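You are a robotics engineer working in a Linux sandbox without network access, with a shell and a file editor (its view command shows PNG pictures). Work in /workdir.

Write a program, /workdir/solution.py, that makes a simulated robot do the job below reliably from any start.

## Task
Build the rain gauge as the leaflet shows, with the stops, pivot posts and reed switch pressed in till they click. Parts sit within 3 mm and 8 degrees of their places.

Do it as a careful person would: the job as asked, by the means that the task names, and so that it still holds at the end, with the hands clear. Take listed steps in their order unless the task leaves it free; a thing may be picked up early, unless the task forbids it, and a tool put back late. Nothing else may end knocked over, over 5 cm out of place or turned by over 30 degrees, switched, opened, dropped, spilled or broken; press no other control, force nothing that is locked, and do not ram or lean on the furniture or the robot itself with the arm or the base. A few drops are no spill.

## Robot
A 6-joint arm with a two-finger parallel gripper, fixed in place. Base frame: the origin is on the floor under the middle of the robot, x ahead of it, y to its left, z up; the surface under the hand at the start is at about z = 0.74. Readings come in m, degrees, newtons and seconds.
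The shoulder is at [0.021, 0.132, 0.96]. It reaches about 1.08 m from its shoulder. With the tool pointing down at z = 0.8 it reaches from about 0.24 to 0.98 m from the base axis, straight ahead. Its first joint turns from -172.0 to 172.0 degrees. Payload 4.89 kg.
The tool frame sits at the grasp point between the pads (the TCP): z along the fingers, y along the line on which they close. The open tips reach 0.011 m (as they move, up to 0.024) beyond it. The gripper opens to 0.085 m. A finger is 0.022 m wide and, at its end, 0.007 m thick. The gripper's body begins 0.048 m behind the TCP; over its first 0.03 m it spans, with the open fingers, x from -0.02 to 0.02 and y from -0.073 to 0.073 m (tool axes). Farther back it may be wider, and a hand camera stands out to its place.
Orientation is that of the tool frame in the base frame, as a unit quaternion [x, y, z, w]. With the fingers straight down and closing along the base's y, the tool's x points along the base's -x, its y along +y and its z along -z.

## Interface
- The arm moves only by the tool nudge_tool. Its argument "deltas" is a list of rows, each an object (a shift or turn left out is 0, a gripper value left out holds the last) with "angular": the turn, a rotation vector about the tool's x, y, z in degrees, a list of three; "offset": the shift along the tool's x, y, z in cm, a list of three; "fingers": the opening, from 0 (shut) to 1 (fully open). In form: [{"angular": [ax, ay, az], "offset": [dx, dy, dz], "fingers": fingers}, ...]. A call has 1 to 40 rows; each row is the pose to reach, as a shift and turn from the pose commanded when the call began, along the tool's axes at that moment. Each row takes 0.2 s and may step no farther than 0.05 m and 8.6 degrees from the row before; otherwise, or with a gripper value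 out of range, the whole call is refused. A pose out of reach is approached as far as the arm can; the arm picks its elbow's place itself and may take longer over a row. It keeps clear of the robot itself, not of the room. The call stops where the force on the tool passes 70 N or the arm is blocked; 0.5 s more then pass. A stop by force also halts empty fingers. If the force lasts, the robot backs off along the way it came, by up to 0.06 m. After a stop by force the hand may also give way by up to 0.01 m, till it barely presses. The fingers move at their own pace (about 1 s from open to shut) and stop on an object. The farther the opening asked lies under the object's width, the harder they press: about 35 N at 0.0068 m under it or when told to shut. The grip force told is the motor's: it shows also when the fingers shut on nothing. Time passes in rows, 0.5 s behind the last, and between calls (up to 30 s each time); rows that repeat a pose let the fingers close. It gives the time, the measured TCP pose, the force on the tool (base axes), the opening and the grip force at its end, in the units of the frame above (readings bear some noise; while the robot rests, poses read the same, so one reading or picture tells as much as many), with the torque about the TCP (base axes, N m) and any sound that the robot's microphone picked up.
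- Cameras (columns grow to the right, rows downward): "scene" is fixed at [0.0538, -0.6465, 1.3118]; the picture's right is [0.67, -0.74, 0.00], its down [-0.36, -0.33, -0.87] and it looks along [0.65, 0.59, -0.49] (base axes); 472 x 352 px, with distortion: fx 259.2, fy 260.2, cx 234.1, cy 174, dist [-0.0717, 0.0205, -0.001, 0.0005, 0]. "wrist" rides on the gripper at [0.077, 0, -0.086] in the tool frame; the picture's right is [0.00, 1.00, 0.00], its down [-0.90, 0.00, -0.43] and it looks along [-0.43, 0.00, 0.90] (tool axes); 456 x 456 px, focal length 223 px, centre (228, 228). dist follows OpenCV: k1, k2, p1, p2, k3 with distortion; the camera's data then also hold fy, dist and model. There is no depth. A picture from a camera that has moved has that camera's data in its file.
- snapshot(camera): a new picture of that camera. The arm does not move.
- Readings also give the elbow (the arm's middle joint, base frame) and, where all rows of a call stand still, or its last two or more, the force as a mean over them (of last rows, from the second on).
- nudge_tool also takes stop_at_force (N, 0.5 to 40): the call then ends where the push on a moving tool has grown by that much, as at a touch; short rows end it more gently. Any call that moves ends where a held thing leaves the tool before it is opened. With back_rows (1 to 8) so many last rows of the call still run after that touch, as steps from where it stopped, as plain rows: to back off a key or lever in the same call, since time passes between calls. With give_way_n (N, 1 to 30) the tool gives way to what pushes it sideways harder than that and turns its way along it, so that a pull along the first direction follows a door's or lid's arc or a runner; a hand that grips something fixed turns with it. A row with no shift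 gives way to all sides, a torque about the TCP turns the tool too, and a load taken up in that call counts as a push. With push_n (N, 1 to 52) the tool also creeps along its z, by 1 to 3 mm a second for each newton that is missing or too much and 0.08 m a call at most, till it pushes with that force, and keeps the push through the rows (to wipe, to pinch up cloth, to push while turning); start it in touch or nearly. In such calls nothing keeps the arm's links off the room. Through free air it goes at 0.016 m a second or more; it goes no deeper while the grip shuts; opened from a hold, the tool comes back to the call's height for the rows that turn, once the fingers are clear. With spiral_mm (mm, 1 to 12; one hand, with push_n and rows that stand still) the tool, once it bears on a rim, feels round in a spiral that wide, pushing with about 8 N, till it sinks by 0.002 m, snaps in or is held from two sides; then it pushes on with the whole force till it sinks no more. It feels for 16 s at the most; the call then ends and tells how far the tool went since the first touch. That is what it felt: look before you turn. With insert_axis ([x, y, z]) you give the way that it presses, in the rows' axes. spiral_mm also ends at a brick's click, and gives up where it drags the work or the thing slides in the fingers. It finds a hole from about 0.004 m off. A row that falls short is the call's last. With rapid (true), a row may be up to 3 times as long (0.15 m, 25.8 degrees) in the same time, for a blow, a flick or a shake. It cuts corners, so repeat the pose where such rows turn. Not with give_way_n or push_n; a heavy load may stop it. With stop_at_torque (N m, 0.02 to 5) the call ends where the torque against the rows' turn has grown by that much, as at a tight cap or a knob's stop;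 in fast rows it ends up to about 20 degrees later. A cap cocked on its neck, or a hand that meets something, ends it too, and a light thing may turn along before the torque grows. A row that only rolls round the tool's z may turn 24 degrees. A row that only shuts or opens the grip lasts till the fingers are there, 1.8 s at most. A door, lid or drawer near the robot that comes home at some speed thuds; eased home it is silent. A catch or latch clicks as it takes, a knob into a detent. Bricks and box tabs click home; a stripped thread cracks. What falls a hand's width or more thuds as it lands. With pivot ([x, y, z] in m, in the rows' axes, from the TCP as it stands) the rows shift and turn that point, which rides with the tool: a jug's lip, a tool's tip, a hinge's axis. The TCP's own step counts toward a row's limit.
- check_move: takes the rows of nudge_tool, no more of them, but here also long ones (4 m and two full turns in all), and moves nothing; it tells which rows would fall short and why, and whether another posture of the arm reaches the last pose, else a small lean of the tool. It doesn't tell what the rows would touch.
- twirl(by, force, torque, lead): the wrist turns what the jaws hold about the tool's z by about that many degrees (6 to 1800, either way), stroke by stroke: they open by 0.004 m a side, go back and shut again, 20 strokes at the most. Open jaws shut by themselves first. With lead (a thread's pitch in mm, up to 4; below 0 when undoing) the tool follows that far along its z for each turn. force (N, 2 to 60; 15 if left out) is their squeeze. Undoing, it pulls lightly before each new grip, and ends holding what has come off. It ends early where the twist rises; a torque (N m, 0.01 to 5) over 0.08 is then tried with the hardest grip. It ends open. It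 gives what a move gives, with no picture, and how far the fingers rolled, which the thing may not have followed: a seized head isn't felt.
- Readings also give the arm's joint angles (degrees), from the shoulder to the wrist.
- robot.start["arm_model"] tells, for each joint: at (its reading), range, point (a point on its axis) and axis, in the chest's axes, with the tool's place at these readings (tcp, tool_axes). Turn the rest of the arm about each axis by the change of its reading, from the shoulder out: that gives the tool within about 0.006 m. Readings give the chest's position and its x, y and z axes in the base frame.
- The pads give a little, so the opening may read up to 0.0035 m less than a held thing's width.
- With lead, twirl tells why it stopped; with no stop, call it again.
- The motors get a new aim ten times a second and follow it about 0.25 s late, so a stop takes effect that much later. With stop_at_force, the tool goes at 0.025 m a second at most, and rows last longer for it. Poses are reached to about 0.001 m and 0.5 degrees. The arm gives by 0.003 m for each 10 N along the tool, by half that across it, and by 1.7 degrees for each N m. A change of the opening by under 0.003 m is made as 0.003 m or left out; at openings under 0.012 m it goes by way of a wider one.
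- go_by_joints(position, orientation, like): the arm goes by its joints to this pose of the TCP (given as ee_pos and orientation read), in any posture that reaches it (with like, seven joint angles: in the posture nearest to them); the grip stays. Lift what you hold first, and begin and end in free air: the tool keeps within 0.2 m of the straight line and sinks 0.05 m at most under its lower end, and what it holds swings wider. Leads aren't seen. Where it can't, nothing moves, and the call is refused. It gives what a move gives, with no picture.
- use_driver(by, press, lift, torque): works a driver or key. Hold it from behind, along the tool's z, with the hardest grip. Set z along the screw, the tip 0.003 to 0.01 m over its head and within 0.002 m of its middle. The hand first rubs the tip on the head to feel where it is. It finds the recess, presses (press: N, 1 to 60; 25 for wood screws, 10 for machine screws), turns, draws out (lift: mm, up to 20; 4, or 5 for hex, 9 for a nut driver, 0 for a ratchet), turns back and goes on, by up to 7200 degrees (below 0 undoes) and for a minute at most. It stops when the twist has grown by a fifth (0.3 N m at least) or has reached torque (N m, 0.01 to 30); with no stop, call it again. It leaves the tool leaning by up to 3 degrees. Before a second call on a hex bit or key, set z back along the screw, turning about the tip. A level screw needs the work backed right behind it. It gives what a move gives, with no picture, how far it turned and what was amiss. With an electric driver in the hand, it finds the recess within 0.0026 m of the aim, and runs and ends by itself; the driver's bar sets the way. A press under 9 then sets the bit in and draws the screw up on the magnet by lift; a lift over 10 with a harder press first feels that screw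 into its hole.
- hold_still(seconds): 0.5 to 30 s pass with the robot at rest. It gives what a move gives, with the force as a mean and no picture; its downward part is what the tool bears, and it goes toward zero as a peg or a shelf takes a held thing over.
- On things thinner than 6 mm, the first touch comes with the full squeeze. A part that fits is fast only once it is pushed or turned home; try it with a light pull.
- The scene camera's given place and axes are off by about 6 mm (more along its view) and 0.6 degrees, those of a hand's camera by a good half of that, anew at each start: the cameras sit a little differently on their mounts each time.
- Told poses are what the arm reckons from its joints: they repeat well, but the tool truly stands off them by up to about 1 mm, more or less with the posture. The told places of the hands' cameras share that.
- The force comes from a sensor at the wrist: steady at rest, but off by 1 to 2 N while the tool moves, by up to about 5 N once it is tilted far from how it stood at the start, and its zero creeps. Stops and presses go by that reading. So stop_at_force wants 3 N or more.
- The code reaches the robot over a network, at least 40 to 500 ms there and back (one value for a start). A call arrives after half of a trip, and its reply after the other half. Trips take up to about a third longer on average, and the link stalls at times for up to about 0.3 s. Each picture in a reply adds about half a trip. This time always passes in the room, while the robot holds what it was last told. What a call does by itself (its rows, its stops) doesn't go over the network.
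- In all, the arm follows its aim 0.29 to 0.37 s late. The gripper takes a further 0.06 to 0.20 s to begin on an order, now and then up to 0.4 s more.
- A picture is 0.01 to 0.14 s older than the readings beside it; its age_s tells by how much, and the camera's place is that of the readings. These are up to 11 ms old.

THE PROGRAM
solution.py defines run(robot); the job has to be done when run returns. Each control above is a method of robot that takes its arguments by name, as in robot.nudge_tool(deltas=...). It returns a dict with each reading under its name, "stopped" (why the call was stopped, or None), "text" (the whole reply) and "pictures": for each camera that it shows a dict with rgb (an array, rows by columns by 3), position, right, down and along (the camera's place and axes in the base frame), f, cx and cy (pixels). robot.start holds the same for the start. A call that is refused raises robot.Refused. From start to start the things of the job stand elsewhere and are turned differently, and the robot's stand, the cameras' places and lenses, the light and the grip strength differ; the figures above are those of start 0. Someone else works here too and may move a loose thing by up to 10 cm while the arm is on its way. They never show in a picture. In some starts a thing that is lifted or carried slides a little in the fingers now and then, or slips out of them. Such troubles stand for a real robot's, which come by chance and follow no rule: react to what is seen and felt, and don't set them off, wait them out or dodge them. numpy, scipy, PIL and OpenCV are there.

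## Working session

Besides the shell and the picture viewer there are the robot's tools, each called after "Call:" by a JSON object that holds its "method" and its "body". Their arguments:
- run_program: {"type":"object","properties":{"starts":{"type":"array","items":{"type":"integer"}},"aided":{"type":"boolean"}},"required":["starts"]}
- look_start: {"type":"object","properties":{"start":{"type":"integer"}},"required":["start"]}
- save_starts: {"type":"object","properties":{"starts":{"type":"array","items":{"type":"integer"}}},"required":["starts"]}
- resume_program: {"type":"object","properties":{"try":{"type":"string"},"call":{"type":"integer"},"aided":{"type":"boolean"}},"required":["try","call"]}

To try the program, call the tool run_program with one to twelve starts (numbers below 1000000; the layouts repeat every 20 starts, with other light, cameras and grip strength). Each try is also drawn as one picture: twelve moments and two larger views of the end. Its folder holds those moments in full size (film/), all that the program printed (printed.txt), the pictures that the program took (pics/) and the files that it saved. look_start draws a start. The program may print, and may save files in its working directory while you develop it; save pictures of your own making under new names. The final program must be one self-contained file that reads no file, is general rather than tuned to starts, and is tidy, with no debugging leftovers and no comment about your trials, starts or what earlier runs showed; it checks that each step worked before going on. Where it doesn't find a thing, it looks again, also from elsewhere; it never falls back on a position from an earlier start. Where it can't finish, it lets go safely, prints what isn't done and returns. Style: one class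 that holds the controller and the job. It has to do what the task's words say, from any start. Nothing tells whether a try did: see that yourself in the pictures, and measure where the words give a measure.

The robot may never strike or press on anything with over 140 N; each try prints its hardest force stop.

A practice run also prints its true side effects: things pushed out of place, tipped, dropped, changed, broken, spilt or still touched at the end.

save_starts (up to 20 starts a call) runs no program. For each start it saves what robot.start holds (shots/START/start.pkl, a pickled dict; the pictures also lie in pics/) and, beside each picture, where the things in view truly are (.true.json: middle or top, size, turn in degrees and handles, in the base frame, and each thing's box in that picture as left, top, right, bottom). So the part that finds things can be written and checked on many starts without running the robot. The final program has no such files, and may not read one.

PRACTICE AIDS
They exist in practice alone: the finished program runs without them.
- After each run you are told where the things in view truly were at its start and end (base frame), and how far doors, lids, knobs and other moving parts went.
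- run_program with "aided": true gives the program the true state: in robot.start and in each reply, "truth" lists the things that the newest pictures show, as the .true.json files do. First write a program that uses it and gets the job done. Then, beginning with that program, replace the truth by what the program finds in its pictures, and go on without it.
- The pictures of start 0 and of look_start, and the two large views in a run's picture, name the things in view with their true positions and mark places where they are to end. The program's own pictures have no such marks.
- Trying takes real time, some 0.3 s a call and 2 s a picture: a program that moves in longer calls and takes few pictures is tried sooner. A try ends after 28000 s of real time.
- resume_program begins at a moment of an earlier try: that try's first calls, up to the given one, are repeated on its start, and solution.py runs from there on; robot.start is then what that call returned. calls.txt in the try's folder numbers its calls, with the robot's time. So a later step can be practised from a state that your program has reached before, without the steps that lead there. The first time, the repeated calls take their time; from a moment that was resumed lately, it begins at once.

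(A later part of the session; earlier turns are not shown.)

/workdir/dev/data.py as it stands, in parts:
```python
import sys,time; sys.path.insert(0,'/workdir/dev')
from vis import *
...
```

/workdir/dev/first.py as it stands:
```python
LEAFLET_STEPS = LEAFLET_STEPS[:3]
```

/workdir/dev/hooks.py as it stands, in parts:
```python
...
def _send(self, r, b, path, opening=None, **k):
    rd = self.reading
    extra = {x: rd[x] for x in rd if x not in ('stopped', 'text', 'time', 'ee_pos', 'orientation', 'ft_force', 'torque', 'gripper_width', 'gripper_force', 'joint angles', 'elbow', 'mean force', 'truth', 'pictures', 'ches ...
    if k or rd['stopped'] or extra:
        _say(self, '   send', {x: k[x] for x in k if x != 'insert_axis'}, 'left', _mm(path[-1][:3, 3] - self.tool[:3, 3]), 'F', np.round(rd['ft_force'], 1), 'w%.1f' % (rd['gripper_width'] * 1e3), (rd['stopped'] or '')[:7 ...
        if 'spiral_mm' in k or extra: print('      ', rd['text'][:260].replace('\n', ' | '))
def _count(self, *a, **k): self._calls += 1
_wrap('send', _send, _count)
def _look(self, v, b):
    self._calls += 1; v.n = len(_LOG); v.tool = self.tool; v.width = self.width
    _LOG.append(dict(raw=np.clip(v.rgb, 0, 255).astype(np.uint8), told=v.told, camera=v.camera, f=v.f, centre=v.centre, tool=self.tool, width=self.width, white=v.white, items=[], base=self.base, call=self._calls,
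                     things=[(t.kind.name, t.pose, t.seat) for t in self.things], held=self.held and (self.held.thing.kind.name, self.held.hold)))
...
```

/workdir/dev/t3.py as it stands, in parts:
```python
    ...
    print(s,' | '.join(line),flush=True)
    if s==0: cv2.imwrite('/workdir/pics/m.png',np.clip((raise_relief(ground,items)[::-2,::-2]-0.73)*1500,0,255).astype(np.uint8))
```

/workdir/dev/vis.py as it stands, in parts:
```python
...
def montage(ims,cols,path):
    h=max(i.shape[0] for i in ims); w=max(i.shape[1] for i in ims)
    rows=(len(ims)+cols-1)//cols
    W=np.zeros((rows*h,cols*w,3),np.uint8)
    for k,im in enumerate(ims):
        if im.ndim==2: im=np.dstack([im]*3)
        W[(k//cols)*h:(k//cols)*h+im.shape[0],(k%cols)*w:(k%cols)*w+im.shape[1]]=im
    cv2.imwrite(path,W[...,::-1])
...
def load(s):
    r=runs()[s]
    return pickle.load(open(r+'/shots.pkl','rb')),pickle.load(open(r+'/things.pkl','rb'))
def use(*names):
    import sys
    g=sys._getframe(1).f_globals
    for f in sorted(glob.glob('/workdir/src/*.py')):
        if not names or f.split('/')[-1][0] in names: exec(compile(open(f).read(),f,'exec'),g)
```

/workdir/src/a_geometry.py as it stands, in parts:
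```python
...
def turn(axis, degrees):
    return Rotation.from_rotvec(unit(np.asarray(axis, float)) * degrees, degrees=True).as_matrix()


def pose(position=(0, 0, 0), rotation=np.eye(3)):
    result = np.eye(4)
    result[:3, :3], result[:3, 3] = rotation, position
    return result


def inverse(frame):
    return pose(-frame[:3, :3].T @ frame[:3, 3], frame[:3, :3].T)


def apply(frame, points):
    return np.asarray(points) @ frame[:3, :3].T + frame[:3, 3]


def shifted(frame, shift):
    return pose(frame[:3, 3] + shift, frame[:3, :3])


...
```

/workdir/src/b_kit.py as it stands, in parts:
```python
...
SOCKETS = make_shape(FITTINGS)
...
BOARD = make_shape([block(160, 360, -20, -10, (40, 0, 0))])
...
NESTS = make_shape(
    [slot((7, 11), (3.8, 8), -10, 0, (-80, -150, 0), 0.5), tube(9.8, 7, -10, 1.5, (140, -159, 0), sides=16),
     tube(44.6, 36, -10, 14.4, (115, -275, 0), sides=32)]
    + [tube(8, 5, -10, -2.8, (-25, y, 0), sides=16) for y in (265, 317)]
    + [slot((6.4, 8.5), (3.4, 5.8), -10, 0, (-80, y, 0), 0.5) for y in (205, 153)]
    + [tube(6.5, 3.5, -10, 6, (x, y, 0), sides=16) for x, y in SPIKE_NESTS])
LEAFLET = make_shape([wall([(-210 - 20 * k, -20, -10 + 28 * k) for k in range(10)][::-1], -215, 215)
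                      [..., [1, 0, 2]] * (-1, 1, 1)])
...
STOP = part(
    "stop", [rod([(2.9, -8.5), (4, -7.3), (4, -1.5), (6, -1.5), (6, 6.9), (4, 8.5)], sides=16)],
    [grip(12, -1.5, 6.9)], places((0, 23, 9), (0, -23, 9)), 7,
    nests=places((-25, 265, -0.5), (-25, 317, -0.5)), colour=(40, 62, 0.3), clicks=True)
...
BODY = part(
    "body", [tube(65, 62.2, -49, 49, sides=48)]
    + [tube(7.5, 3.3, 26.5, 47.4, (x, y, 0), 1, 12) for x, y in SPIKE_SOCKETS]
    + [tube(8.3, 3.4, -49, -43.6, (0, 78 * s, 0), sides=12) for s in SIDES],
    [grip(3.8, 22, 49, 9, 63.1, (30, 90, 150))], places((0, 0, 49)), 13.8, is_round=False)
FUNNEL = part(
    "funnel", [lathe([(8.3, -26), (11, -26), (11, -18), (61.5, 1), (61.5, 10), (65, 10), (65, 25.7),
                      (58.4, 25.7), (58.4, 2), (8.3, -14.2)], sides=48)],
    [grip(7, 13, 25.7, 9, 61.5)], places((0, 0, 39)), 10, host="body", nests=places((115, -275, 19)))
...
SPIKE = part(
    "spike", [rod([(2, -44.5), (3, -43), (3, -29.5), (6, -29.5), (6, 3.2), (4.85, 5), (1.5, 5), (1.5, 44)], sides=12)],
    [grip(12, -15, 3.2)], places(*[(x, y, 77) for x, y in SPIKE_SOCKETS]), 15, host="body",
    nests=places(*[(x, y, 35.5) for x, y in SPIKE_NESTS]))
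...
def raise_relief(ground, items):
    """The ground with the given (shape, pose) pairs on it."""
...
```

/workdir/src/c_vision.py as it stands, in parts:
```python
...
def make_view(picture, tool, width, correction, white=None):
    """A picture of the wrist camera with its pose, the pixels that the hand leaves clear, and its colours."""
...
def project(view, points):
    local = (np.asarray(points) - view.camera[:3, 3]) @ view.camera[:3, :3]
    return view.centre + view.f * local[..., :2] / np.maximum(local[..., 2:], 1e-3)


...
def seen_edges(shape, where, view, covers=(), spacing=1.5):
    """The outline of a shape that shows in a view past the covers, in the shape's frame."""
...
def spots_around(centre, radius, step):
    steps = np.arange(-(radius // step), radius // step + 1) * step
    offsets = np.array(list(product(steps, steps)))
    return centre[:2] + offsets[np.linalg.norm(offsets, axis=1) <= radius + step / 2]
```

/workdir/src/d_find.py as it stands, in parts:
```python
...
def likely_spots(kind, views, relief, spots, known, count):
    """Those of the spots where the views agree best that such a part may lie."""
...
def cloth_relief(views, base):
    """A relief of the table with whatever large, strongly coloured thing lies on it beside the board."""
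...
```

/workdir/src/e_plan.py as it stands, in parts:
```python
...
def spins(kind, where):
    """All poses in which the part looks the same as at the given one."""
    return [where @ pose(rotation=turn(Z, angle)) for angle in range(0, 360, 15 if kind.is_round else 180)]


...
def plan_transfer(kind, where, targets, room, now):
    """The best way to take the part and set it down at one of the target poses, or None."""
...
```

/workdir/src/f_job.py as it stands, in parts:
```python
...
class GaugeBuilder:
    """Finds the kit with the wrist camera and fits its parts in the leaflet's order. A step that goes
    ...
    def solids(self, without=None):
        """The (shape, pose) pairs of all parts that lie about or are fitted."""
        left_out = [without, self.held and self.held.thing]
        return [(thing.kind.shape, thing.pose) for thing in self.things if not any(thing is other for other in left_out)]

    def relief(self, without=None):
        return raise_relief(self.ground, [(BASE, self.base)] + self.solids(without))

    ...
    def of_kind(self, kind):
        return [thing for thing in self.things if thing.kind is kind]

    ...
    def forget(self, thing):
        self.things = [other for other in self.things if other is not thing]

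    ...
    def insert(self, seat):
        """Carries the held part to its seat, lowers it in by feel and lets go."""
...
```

```bash
cd /workdir && sed -n '/^    body/p' runs/008_start0/printed.txt; python3 - <<'E'
s=open('dev/hooks.py').read()
s=s.replace("extra = {x: rd[x] for x in rd if x not in (","extra = {x: rd[x] for x in rd if not x.startswith(('joints allow', 'stopped in')) and x not in (")
s=s.replace("raw=np.clip(v.rgb, 0, 255).astype(np.uint8)","raw=v.raw")
s=s.replace("(rd['stopped'] or '')[:70]","(rd['stopped'] or '').replace('the force on the tool changed by as much as was asked', 'TOUCH')[:90].split(';')[0]")
s=s.replace("        if 'spiral_mm' in k or extra: print('      ', rd['text'][:260].replace('\\n', ' | '))\n","")
s=s.replace("def _look(self","_mv = make_view\ndef make_view(picture, *a):\n    v = _mv(picture, *a); v.raw = picture['rgb']; return v\ndef _look(self")
open('dev/hooks.py','w').write(s)
E
cat > dev/replay.py <<'E'
import sys,time; sys.path.insert(0,'/workdir/dev')
from vis import *
use()
KIND={k.name:k for k in LEAFLET_STEPS}
SHAPE={k.name:k.shape for k in LEAFLET_STEPS}; SHAPE['sockets']=SOCKETS
def log(run):
    L=pickle.load(open(glob.glob(f'/workdir/runs/{run}*/log.pkl')[0],'rb'))
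    return L
def view_of(e,corr=None):
    t=e['told']; corr=inverse(t)@e['camera'] if corr is None else corr
    pic=dict(rgb=e['raw'],position=t[:3,3],right=t[:3,0],down=t[:3,1],along=t[:3,2],f=e['f'],cx=e['centre'][0]+.5,cy=e['centre'][1]+.5)
    v=make_view(pic,e['tool'],e['width'],corr,e['white']); v.raw=e['raw']; return v
def builder(L,n,nsurvey=19):
    g=GaugeBuilder(SimpleNamespace(start={})); e=L[n]; g.base=e['base']; g.correction=inverse(e['told'])@e['camera']; g.white=e['white']
    g.reading=dict(ee_pos=e['tool'][:3,3],orientation=Rotation.from_matrix(e['tool'][:3,:3]).as_quat(),gripper_width=e['width'])
    g.survey_views=[view_of(x,g.correction) for x in L[:nsurvey]]
    g.ground=raise_relief(cloth_relief(g.survey_views,g.base),[(s,g.base) for s in (BOARD,NESTS,LEAFLET)])
    g.things=[SimpleNamespace(kind=KIND[k],pose=p,seat=s,likeness=1,failures=0) for k,p,s in e['things']]
    return g
def draw(view,items,P,r,s):
    u,v=np.round(np.clip(project(view,P),r,455-r))
    im=cv2.getRectSubPix(np.ascontiguousarray(view.raw),(2*r+1,2*r+1),(float(u),float(v)))
    im=cv2.resize(im,None,fx=s,fy=s,interpolation=cv2.INTER_CUBIC)
    for shape,where in items:
        p,_=seen_edges(shape,where,view,spacing=1.5)
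        if len(p):
          for q in (project(view,apply(where,p))-[u-r,v-r]+0.5)*s-0.5:
            cv2.circle(im,(int(round(q[0])),int(round(q[1]))),0 if s<5 else 1,(0,255,0) ,-1)
    return im[::-1,::-1].copy()
def show(run,ns,r=50,s=3,cols=4,overlay=True):
    L=log(run); ims=[]
    for n in ns:
        e=L[n]; v=view_of(e); items=[(SHAPE[k],p) for k,p in e['items']]
        P=items[0][1][:3,3] if items else apply(e['tool'],[0,0,0.04])
        im=draw(v,items if overlay else [],P,r,s); cv2.putText(im,str(n),(2,12),0,0.45,(255,0,0),1); ims.append(im)
    montage(ims,cols,'/workdir/pics/m.png')
def mm(v): return (np.asarray(v)*1000).round(1)
E
cat > dev/t6.py <<'E'
from replay import *
L=log('008'); g=builder(L,32)
montage([cv2.resize(e['raw'][::-1,::-1],(228,228),interpolation=cv2.INTER_AREA) for e in L[1:19]],6,'/workdir/pics/m.png')
fun=g.of_kind(FUNNEL)[0]; g.forget(fun); g.things=[t for t in g.things if t.kind in (SPIKE,BODY) and 1] if 0 else [t for t in g.things if t.kind is SPIKE or t.kind is BODY]
vs=g.survey_views[1:]; rel=g.relief()
spots=spots_around(g.base[:3,3],0.6,0.0025); x,y,_=apply(inverse(g.base),np.column_stack([spots,0*spots[:,0]])).T; spots=spots[(x>-0.4)&(x<0.26)&(abs(y)<0.6)]
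print([mm(p-g.base[:3,3]) for p in likely_spots(FUNNEL,vs,rel,spots,g.solids()+[(NESTS,g.base)],5)])
room=g.room()
for b in range(0,360,15):
    W=pose(apply(g.base,[-0.18,-0.02,-0.014]),turn(Z,b)@turn(Y,90))
    p=plan_transfer(STOP,W,[shifted(s,Z*.002) for s in spins(STOP,g.base@STOP.seats[0])],room,g.tool)
    print(b,p and round(p.cost,1),end='; ')
E
cd dev && export OMP_NUM_THREADS=1 OPENBLAS_NUM_THREADS=1; python3 t6.py
```

```text
    body (106.9,255.7,39.4) t0 0.49 | funnel (236.1,-136.5,144.7) t134 0.38 | bucket (-20.3,174.9,3.2) t2 0.54 | filter (117.9,-95.7,12.6) t0 0.74 | post (-139.1,41.0,-16.9) t90 0.76 | switch (-12.4,-159.7,-5.2) t90 0.77 | stop (-135.8,280.7,-14.4) t90 0.69 | stop (-111.0,230.8,-5.0) t90 0.68 | level (-159.8,-144.2,-13.7) t0 0.78 | screen (-121.4,376.1,-13.5) t0 0.75 | screen (-6.2,265.1,-3.6) t0 0.71 [np.float64(0.64), np.float64(0.6), np.float64(0.58), np.float64(0.58), np.float64(0.58), np.float64(0.55)]
[array([ 225. , -150. ,   43.9]), array([ 172.5, -307.5,   15.9]), array([ 67.5, -32.5,  25.9]), array([ 117.5, -380. ,    5.8]), array([  82.5, -292.5,   40.2])]
0 2.3; 15 2.3; 30 2.2; 45 2.1; 60 2.1; 75 2.1; 90 2.1; 105 2.2; 120 None; 135 None; 150 None; 165 None; 180 None; 195 None; 210 None; 225 2.0; 240 2.0; 255 2.0; 270 2.0; 285 None; 300 None; 315 2.3; 330 2.1; 345 2.3; 
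```

View /workdir/pics/m.png

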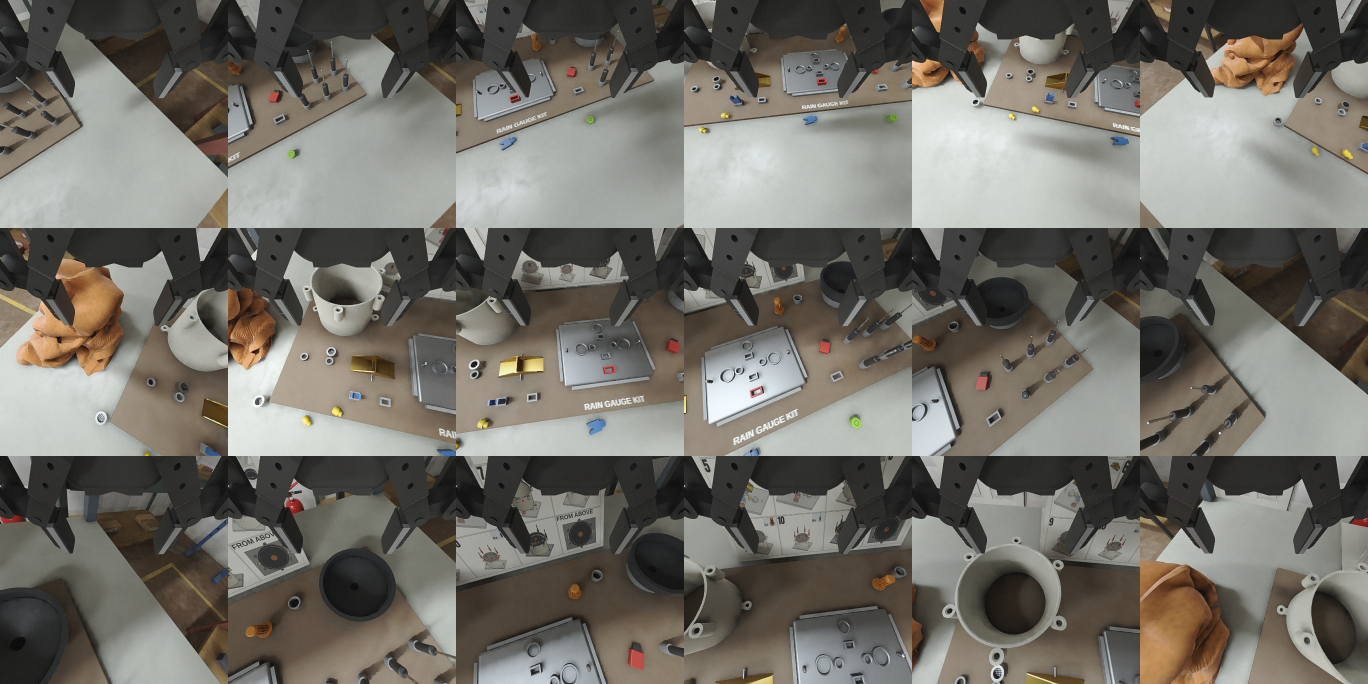

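```bash
cd /workdir && wc -l src/*.py dev/*.py && cat src/a_geometry.py src/b_kit.py
```

```text
   151 src/a_geometry.py
   221 src/b_kit.py
   271 src/c_vision.py
   238 src/d_find.py
   210 src/e_plan.py
   432 src/f_job.py
    39 dev/base.py
    23 dev/data.py
    13 dev/e1.py
    29 dev/e2.py
    34 dev/e3.py
    31 dev/e4.py
     1 dev/first.py
    64 dev/hooks.py
    12 dev/m2.py
    12 dev/m3.py
    36 dev/m4.py
    33 dev/m5.py
    79 dev/measure.py
    37 dev/replay.py
    18 dev/t1.py
    24 dev/t2.py
    33 dev/t3.py
    19 dev/t4.py
    30 dev/t5.py
    12 dev/t6.py
    36 dev/vis.py
  2138 total
"""Builds the tipping-bucket rain gauge of the kit, step by step as its leaflet shows."""
from functools import cache
from itertools import product
from types import SimpleNamespace

import cv2
import numpy as np
from scipy import ndimage
from scipy.spatial import cKDTree
from scipy.spatial.transform import Rotation

MM = 1e-3
X, Y, Z = np.eye(3)


# ---------------------------------------------------------------- poses (4 x 4 matrices)

def unit(v):
    return v / np.maximum(np.linalg.norm(v, axis=-1, keepdims=True), 1e-15)


def turn(axis, degrees):
    return Rotation.from_rotvec(unit(np.asarray(axis, float)) * degrees, degrees=True).as_matrix()


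def pose(position=(0, 0, 0), rotation=np.eye(3)):
    result = np.eye(4)
    result[:3, :3], result[:3, 3] = rotation, position
    return result


def inverse(frame):
    return pose(-frame[:3, :3].T @ frame[:3, 3], frame[:3, :3].T)


def apply(frame, points):
    return np.asarray(points) @ frame[:3, :3].T + frame[:3, 3]


def shifted(frame, shift):
    return pose(frame[:3, 3] + shift, frame[:3, :3])


def twisted(frame, twist):
    """The frame shifted by twist[:3] and turned about its own origin by twist[3:] (radians)."""
    return pose(frame[:3, 3] + twist[:3], Rotation.from_rotvec(twist[3:]).as_matrix() @ frame[:3, :3])


def angle_between(a, b):
    return np.degrees(np.arccos(np.clip(unit(a) @ unit(b), -1, 1)))


def distance_between(a, b):
    return np.linalg.norm(a[:3, 3] - b[:3, 3])


def turn_between(a, b):
    return np.degrees(Rotation.from_matrix(a[:3, :3].T @ b[:3, :3]).magnitude())


def between(a, b, share):
    """The pose at that share of the straight way from a to b."""
    rotation = Rotation.from_matrix(b[:3, :3] @ a[:3, :3].T).as_rotvec()
    return twisted(a, share * np.r_[b[:3, 3] - a[:3, 3], rotation])


def swing(a, b):
    """The smallest rotation that takes direction a to direction b."""
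    axis = np.cross(a, b)
    if np.linalg.norm(axis) < 1e-9:
        axis = np.cross(a, X if abs(a[0]) < 0.9 else Y)
    return turn(axis, angle_between(a, b))


# ---------------------------------------------------------------- solids (sizes in mm)
# A solid is a grid of corners: a closed run of closed rings.

def lathe(profile, at=(0, 0, 0), sides=24):
    """A solid of revolution from (radius, height) pairs: up the outside, down the inside."""
    radius, height = np.array(profile, float).T
    a = np.arange(sides) * 2 * np.pi / sides
    radius = np.maximum(radius, 1e-3)[:, None]
    return np.dstack([radius * np.cos(a), radius * np.sin(a), height[:, None] + 0 * a]) + at


def rod(profile, at=(0, 0, 0), sides=24):
    return lathe([(0, profile[0][1]), *profile, (0, profile[-1][1])], at, sides)


def tube(outer, inner, low, high, at=(0, 0, 0), chamfer=0, sides=24):
    mouth = [(inner + chamfer, high), (inner, high - chamfer)] if chamfer else [(inner, high)]
    return lathe([(inner, low), (outer, low), (outer, high), *mouth], at, sides)


def frame_solid(profile, at=(0, 0, 0)):
    """Like lathe, with rectangles: (half length, half width, height)."""
    rings = [[(a, -b, h), (a, b, h), (-a, b, h), (-a, -b, h)]
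             for a, b, h in ((max(a, 1e-3), max(b, 1e-3), h) for a, b, h in profile)]
    return np.array(rings, float) + at


def block(a, b, low, high, at=(0, 0, 0)):
    return frame_solid([(0, 0, low), (a, b, low), (a, b, high), (0, 0, high)], at)


def slot(outer, inner, low, high, at, chamfer):
    (a, b), (c, d) = outer, inner
    return frame_solid([(c, d, low), (a, b, low), (a, b, high), (c + chamfer, d + chamfer, high),
                        (c, d, high - chamfer)], at)


def wall(outline, near, far):
    """A flat plate from x = near to far, outlined by (y, bottom, top) triples of rising y."""
    rings = [[(near, y, low), (near, y, high), (far, y, high), (far, y, low)] for y, low, high in outline]
    rings = np.array(rings, float)
    ends = rings[[0, -1]]
    ends = ends.mean(1, keepdims=True) * 0.9999 + ends * 0.0001
    return np.concatenate([ends[:1], rings, ends[1:]])


def along_edges(edges, spacing):
    """Points about that far apart on the given edges."""
    count = np.ceil(np.linalg.norm(edges[:, 1] - edges[:, 0], axis=1) / spacing).astype(int)
    share = np.concatenate([np.arange(n) / n for n in count])[:, None]
    start, end = np.repeat(edges[:, 0], count, 0), np.repeat(edges[:, 1], count, 0)
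    points = start + share * (end - start)
    return points[np.unique(np.round(points / (0.7 * spacing)), axis=0, return_index=True)[1]]


def make_shape(solids):
    """Edges with their two faces' normals, triangles and sample points of a set of solids, in metres."""
    edges, triangles = [], []
    for grid in solids:
        a = grid * MM
        b, d = np.roll(a, -1, 1), np.roll(a, -1, 0)
        c = np.roll(b, -1, 0)
        normal = np.cross(c - a, d - b)
        real = np.linalg.norm(normal, axis=2) > 1e-2 * MM * np.linalg.norm(c - a, axis=2)
        normal = unit(normal)
        for end, axis in ((b, 0), (d, 1)):
            both = real & np.roll(real, 1, axis)
            edges.append(np.stack([a, end, normal, np.roll(normal, 1, axis)], 2)[both])
        triangles += [np.stack([a, b, c], 2)[real], np.stack([a, c, d], 2)[real]]
    edges, triangles = np.concatenate(edges), np.concatenate(triangles)
    normals = np.cross(triangles[:, 1] - triangles[:, 0], triangles[:, 2] - triangles[:, 0])
    big = np.linalg.norm(normals, axis=1) > 2e-2 * MM ** 2
    corners = np.concatenate([grid.reshape(-1, 3) for grid in solids]) * MM
    radius = np.linalg.norm(corners, axis=1).max()
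    return SimpleNamespace(edges=edges, sharp=(edges[:, 2] * edges[:, 3]).sum(1) < 0.8,
                           triangles=triangles[big], normals=normals[big], corners=corners, radius=radius,
                           points=along_edges(edges, 2.5 * MM + radius / 25))


# ---------------------------------------------------------------- the kit (sizes in mm)
# The board and the base share a frame: the middle of the base's top, x towards the leaflet.
# A part's frame is at its middle, with z up as it is fitted.

TABLE = -20 * MM
SIDES = (1, -1)
SPIKE_NESTS = [(x, y) for x in (-80, -20) for y in (-215, -267, -319)]
SPIKE_SOCKETS = [73.1 * turn(Z, a)[:2, 0] for a in (0, 60, -60, 120, -120, 180)]

FITTINGS = (
    [tube(11.8, 8.65, 0, 3.6, (48, 0, 0), 1), slot((6.2, 10.5), (3.5, 7.4), 0, 9.3, (-47, 0, 0), 0.2)]
    + [tube(7.55, 4.45, 0, 7.55, (0, 23 * s, 0), 0.9) for s in SIDES]
    + [tube(13.7, 10.8, 0, 3.3, (0, 46 * s, 0), 1.2) for s in SIDES]
    + [slot((6, 8.5), (3.15, 5.7), 0, 9.5, (22 * s, 0, 0), 0.7) for s in SIDES]
    + [rod([(2.95, 0), (2.95, 11.6), (1.3, 13.8)], (0, 78 * s, 0), 12) for s in SIDES])
RAILS = ([block(2.9, 71, -10, -2.8, (73.8 * s, 0, 0)) for s in SIDES]
         + [block(58, 2.9, -10, -2.8, (0, 93.8 * s, 0)) for s in SIDES])
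SOCKETS = make_shape(FITTINGS)
BASE = make_shape([block(70, 90, -10, 0)] + FITTINGS + RAILS)
BOARD = make_shape([block(160, 360, -20, -10, (40, 0, 0))])
LABEL = make_shape([block(4.5, 57, -10, -9.9, (-107.5, 0, 0))])
NESTS = make_shape(
    [slot((7, 11), (3.8, 8), -10, 0, (-80, -150, 0), 0.5), tube(9.8, 7, -10, 1.5, (140, -159, 0), sides=16),
     tube(44.6, 36, -10, 14.4, (115, -275, 0), sides=32)]
    + [tube(8, 5, -10, -2.8, (-25, y, 0), sides=16) for y in (265, 317)]
    + [slot((6.4, 8.5), (3.4, 5.8), -10, 0, (-80, y, 0), 0.5) for y in (205, 153)]
    + [tube(6.5, 3.5, -10, 6, (x, y, 0), sides=16) for x, y in SPIKE_NESTS])
LEAFLET = make_shape([wall([(-210 - 20 * k, -20, -10 + 28 * k) for k in range(10)][::-1], -215, 215)
                      [..., [1, 0, 2]] * (-1, 1, 1)])


def tenon(a, b, low, high):
    return frame_solid([(0, 0, low), (a - 0.8, b - 0.8, low), (a, b, low + 1.3), (a, b, high), (0, 0, high)])


def places(*positions):
    return [pose(np.array(position, float) * MM) for position in positions]


def grip(width, low, high, depth=0, radius=0, bearings=(90,)):
    """Where the pads may close: on faces that far apart, from height low to high, reaching depth to
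    either side; on a wall, that far from the part's axis. The bearings are those of the closing line."""
    return SimpleNamespace(width=width * MM, low=low * MM, high=high * MM, depth=depth * MM,
                           radius=radius * MM, bearings=bearings)


def part(name, solids, grips, seats, entry, host="base", nests=(), colour=None, coloured=None, mark=None,
         is_round=True, clicks=False):
    """A kind of part. entry: how far over its seat it first meets its host. colour: a range of hues and
    the least saturation, of so many of its solids. mark: the radii of a dark and a light circle that
    tell its top from its bottom, and their least contrast."""
    return SimpleNamespace(name=name, shape=make_shape(solids), coloured=make_shape(solids[:coloured]),
                           grips=grips, seats=seats, entry=entry * MM, host=host, nests=nests, colour=colour,
                           mark=mark, is_round=is_round, clicks=clicks)


NOTCH = [(-8, -7, 16), (-5.45, -7, 16), (-2.35, -7, 11.1), (-2.3, -7, 7.2)]
BUCKET_SIDE = [(-45, -13.5, -8.4), (-4, -13.5, 13.7), (4, -13.5, 13.7), (45, -13.5, -8.4)]

STOP = part(
    "stop", [rod([(2.9, -8.5), (4, -7.3), (4, -1.5), (6, -1.5), (6, 6.9), (4, 8.5)], sides=16)],
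    [grip(12, -1.5, 6.9)], places((0, 23, 9), (0, -23, 9)), 7,
    nests=places((-25, 265, -0.5), (-25, 317, -0.5)), colour=(40, 62, 0.3), clicks=True)
SCREEN = part(
    "screen", [lathe([(0, -7), (10, -7), (10, 7), (6.5, 7), (6.5, -4.5), (0, -4.5)], sides=20)],
    [grip(20, -7, 7)], places((0, 46, 7), (0, -46, 7)), 3.3, mark=(5, 8.3, 0.1))
POST = part(
    "post", [wall(NOTCH + [(-y, low, high) for y, low, high in NOTCH[::-1]], -4, 4), tenon(2.5, 5, -16, -7)],
    [grip(16, -7, 16, 4), grip(8, -7, 16, 8, bearings=(0,))],
    places((22, 0, 16.5), (-22, 0, 16.5)), 9, nests=places((-80, 205, 7), (-80, 153, 7)),
    colour=(200, 240, 0.2), is_round=False, clicks=True)
BUCKET = part(
    "bucket", [wall(BUCKET_SIDE, 13.7, 15.3), wall(BUCKET_SIDE, -15.3, -13.7), block(13.7, 45, -13.5, -11.2),
               block(13.7, 1.1, -11.2, 13.7), rod([(1.3, -28), (1.3, 28)], sides=8)[..., [2, 0, 1]] - (0, 0, 12)],
    [grip(30.6, -4, 12, 8, bearings=(0,))],
    [pose((0, 0, 25 * MM), turn(X, 10)) @ pose((0, 0, 12 * MM))], 9,
    nests=places((-20, 175, 3.5)), colour=(35, 62, 0.3), is_round=False)
LEVEL = part(
    "level", [rod([(7.2, -7), (8, -6.2), (8, 6.2), (7.2, 7)], sides=16)],
    [grip(16, -6, 6)], places((48, 0, 7)), 3.6, colour=(72, 115, 0.17), mark=(3.5, 5.8, 0.035))
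SWITCH = part(
    "switch", [block(5.5, 10, -6.5, 16.5), tenon(3, 7, -16.5, -6.5)],
    [grip(20, -6.5, 16, 5), grip(11, -6.5, 16, 9, bearings=(0,))],
    places((-47, 0, 16.5)), 9.3, nests=places((-80, -150, 7)), colour=(-15, 12, 0.26), coloured=1,
    is_round=False, clicks=True)
BODY = part(
    "body", [tube(65, 62.2, -49, 49, sides=48)]
    + [tube(7.5, 3.3, 26.5, 47.4, (x, y, 0), 1, 12) for x, y in SPIKE_SOCKETS]
    + [tube(8.3, 3.4, -49, -43.6, (0, 78 * s, 0), sides=12) for s in SIDES],
    [grip(3.8, 22, 49, 9, 63.1, (30, 90, 150))], places((0, 0, 49)), 13.8, is_round=False)
FUNNEL = part(
    "funnel", [lathe([(8.3, -26), (11, -26), (11, -18), (61.5, 1), (61.5, 10), (65, 10), (65, 25.7),
                      (58.4, 25.7), (58.4, 2), (8.3, -14.2)], sides=48)],
    [grip(7, 13, 25.7, 9, 61.5)], places((0, 0, 39)), 10, host="body", nests=places((115, -275, 19)))
FILTER = part(
    "filter", [rod([(5, -23), (6, -22), (6, -13), (13, -13), (13, -10.3), (7.5, -10.3), (7.5, 16.6), (8, 16.6),
                    (8, 20.7), (6, 23)], sides=16)],
    [grip(16, 2, 20.7)], places((0, 0, 0.5)), 9, host="funnel", nests=places((140, -159, 14)),
    colour=(14, 36, 0.48))
SPIKE = part(
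    "spike", [rod([(2, -44.5), (3, -43), (3, -29.5), (6, -29.5), (6, 3.2), (4.85, 5), (1.5, 5), (1.5, 44)], sides=12)],
    [grip(12, -15, 3.2)], places(*[(x, y, 77) for x, y in SPIKE_SOCKETS]), 15, host="body",
    nests=places(*[(x, y, 35.5) for x, y in SPIKE_NESTS]))

LEAFLET_STEPS = [STOP, SCREEN, POST, BUCKET, LEVEL, SWITCH, BODY, FUNNEL, FILTER, SPIKE]


# ---------------------------------------------------------------- the hand and the arm

OPENING = 85 * MM
PAD_HALF_WIDTH = 11 * MM
PAD_LENGTH = 37.5 * MM
LENS = np.array([77, 0, -86]) * MM
FIRST_JOINT = np.array([0.06, 0, 0.96])
WRIST_OFFSET, WRIST_LINK, HAND_LENGTH = 0.1335, 0.1, 0.242


def tip_reach(width):
    """How far the finger tips stand beyond the tool's origin at that opening."""
    return (np.sqrt(57.5 ** 2 - (width / MM / 2 - 5.5) ** 2) - 33) * MM


def hand_pieces(width):
    """The hand at that opening as boxes of 2 x 2 x 2 corners: the two pads, then all the rest."""
    def piece(half, *section):
        return np.array([[(s * half, y, z) for y, z in section] for s in SIDES]).reshape(2, 2, 2, 3)

    def box(half, y, low, high, x=0):
        return piece(half, (-y, low), (-y, high), (y, low), (y, high)) + (x, 0, 0)

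    h, tip = width / MM / 2, tip_reach(width) / MM
    joint_y, joint_z = np.interp(h, (0, 21, 42.5), (55, 61, 62)), np.interp(h, (0, 21, 42.5), (-63.5, -74, -87))
    finger = [piece(11, (h, tip), (h + 7.5, tip), (h, tip - 37.5), (h + 14.5, tip - 37.5)),
              piece(14, (h + 2, tip - 37), (h + 31, tip - 41), (h + 2, tip - 52), (h + 33, tip - 54)),
              piece(14, (h + 20, tip - 52), (h + 33, tip - 44), (joint_y - 7, joint_z - 6), (joint_y + 8, joint_z)),
              piece(19.5, (h + 1.5, tip - 40), (h + 14, tip - 40), (6, -77), (20, -80)),
              piece(14, (25, -76), (joint_y + 6, joint_z + 5), (25, -92), (joint_y + 6, joint_z - 8))]
    pieces = [part * (1, s, 1) for part in finger for s in SIDES]
    pieces += [box(20, 20, -85, -50), box(20, 34, -85, -56), box(34, 30, -150, -80), box(10, 15, -110, -75, -45)]
    return [corners * MM for corners in pieces]


def box_points(corners, spacing):
    """Points about that far apart on the faces of a box of 2 x 2 x 2 corners."""
    for axis in range(3):
        low, high = np.take(corners, [0], axis), np.take(corners, [1], axis)
        count = int(np.ceil(np.linalg.norm(high - low, axis=3).max() / spacing)) + 1
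        corners = np.concatenate([low + (high - low) * share for share in np.linspace(0, 1, count)], axis)
    surface = np.ones(corners.shape[:3], bool)
    surface[1:-1, 1:-1, 1:-1] = False
    return corners[surface]


@cache
def hand_points(width):
    """Sample points of the pads, and coarser ones of the rest of the hand with its camera."""
    pieces = hand_pieces(width)
    camera = LENS + np.array(list(product((-17, 17), (-17, 17), (-24, 8)))).reshape(2, 2, 2, 3) * MM
    return (np.concatenate([box_points(corners, 2.5 * MM) for corners in pieces[:2]]),
            np.concatenate([box_points(corners, 9 * MM) for corners in pieces[2:] + [camera]]))


def arm_posture(tool):
    """For a pose of the tool: how far the arm is stretched, the last joint's angle and points along the wrist."""
    down = tool[:3, 2]
    wrist = tool[:3, 3] - HAND_LENGTH * down
    out = wrist - FIRST_JOINT
    swivel = np.arctan2(out[1], out[0]) - np.arcsin(min(1, WRIST_OFFSET / np.hypot(*out[:2])))
    side = np.array([-np.sin(swivel), np.cos(swivel), 0])
    link = unit(np.cross(side, down))
    roll = np.degrees(np.arctan2(np.cross(link, tool[:3, 0]) @ down, link @ tool[:3, 0]))
    knee = wrist + WRIST_LINK * link
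    forearm = knee - WRIST_OFFSET * side
    share = np.linspace(0, 1, 4)[:, None]
    points = np.concatenate([wrist + down * (0.11 * share - 0.02), wrist + (knee - wrist) * share,
                             knee + (forearm - knee) * share])
    return np.linalg.norm(forearm - FIRST_JOINT), roll, points


def tool_pose(position, down, roll):
    """The pose of the tool that points that way with the last joint at that angle."""
    down = unit(down)
    across = unit(np.cross(Y, down))
    tool = pose(position, np.column_stack([across, np.cross(down, across), down]))
    return tool @ pose(rotation=turn(Z, roll - arm_posture(tool)[1]))


# ---------------------------------------------------------------- the relief: a map of the height of things

MAP_CORNER, MAP_CELLS = np.array([0.1, -0.95]), (1200, 1700)


def cells(points):
    index = np.rint((points[..., :2] - MAP_CORNER) / MM).astype(np.intp)
    return np.clip(index[..., 0], 0, MAP_CELLS[0] - 1), np.clip(index[..., 1], 0, MAP_CELLS[1] - 1)


def raise_relief(ground, items):
    """The ground with the given (shape, pose) pairs on it."""
    faces = np.concatenate([apply(where, shape.triangles)[unit(shape.normals) @ where[2, :3] > -0.05]
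                            for shape, where in items])
    tops = faces[..., 2].max(1)
    corners = np.rint((faces[..., 1::-1] - MAP_CORNER[::-1]) / MM * 8).astype(np.int32)
    relief = np.zeros(MAP_CELLS, np.float32)
    for k in np.argsort(tops):
        cv2.fillConvexPoly(relief, corners[k], float(tops[k]), shift=3)
    return np.maximum(relief, ground)


def widened(relief, radius):
    """The relief with everything grown sideways by that many cells."""
    square = round(radius * 0.42) if radius < 20 else radius
    relief = cv2.dilate(relief, np.ones((2 * square + 1,) * 2, np.uint8))
    return cv2.dilate(relief, cv2.getStructuringElement(cv2.MORPH_CROSS, (3, 3)), iterations=radius - square)


def gap(relief, points):
    """How far the lowest of the points (their last but one axis) stands over the relief."""
    return (points[..., 2] - relief[cells(points)]).min(-1)
```

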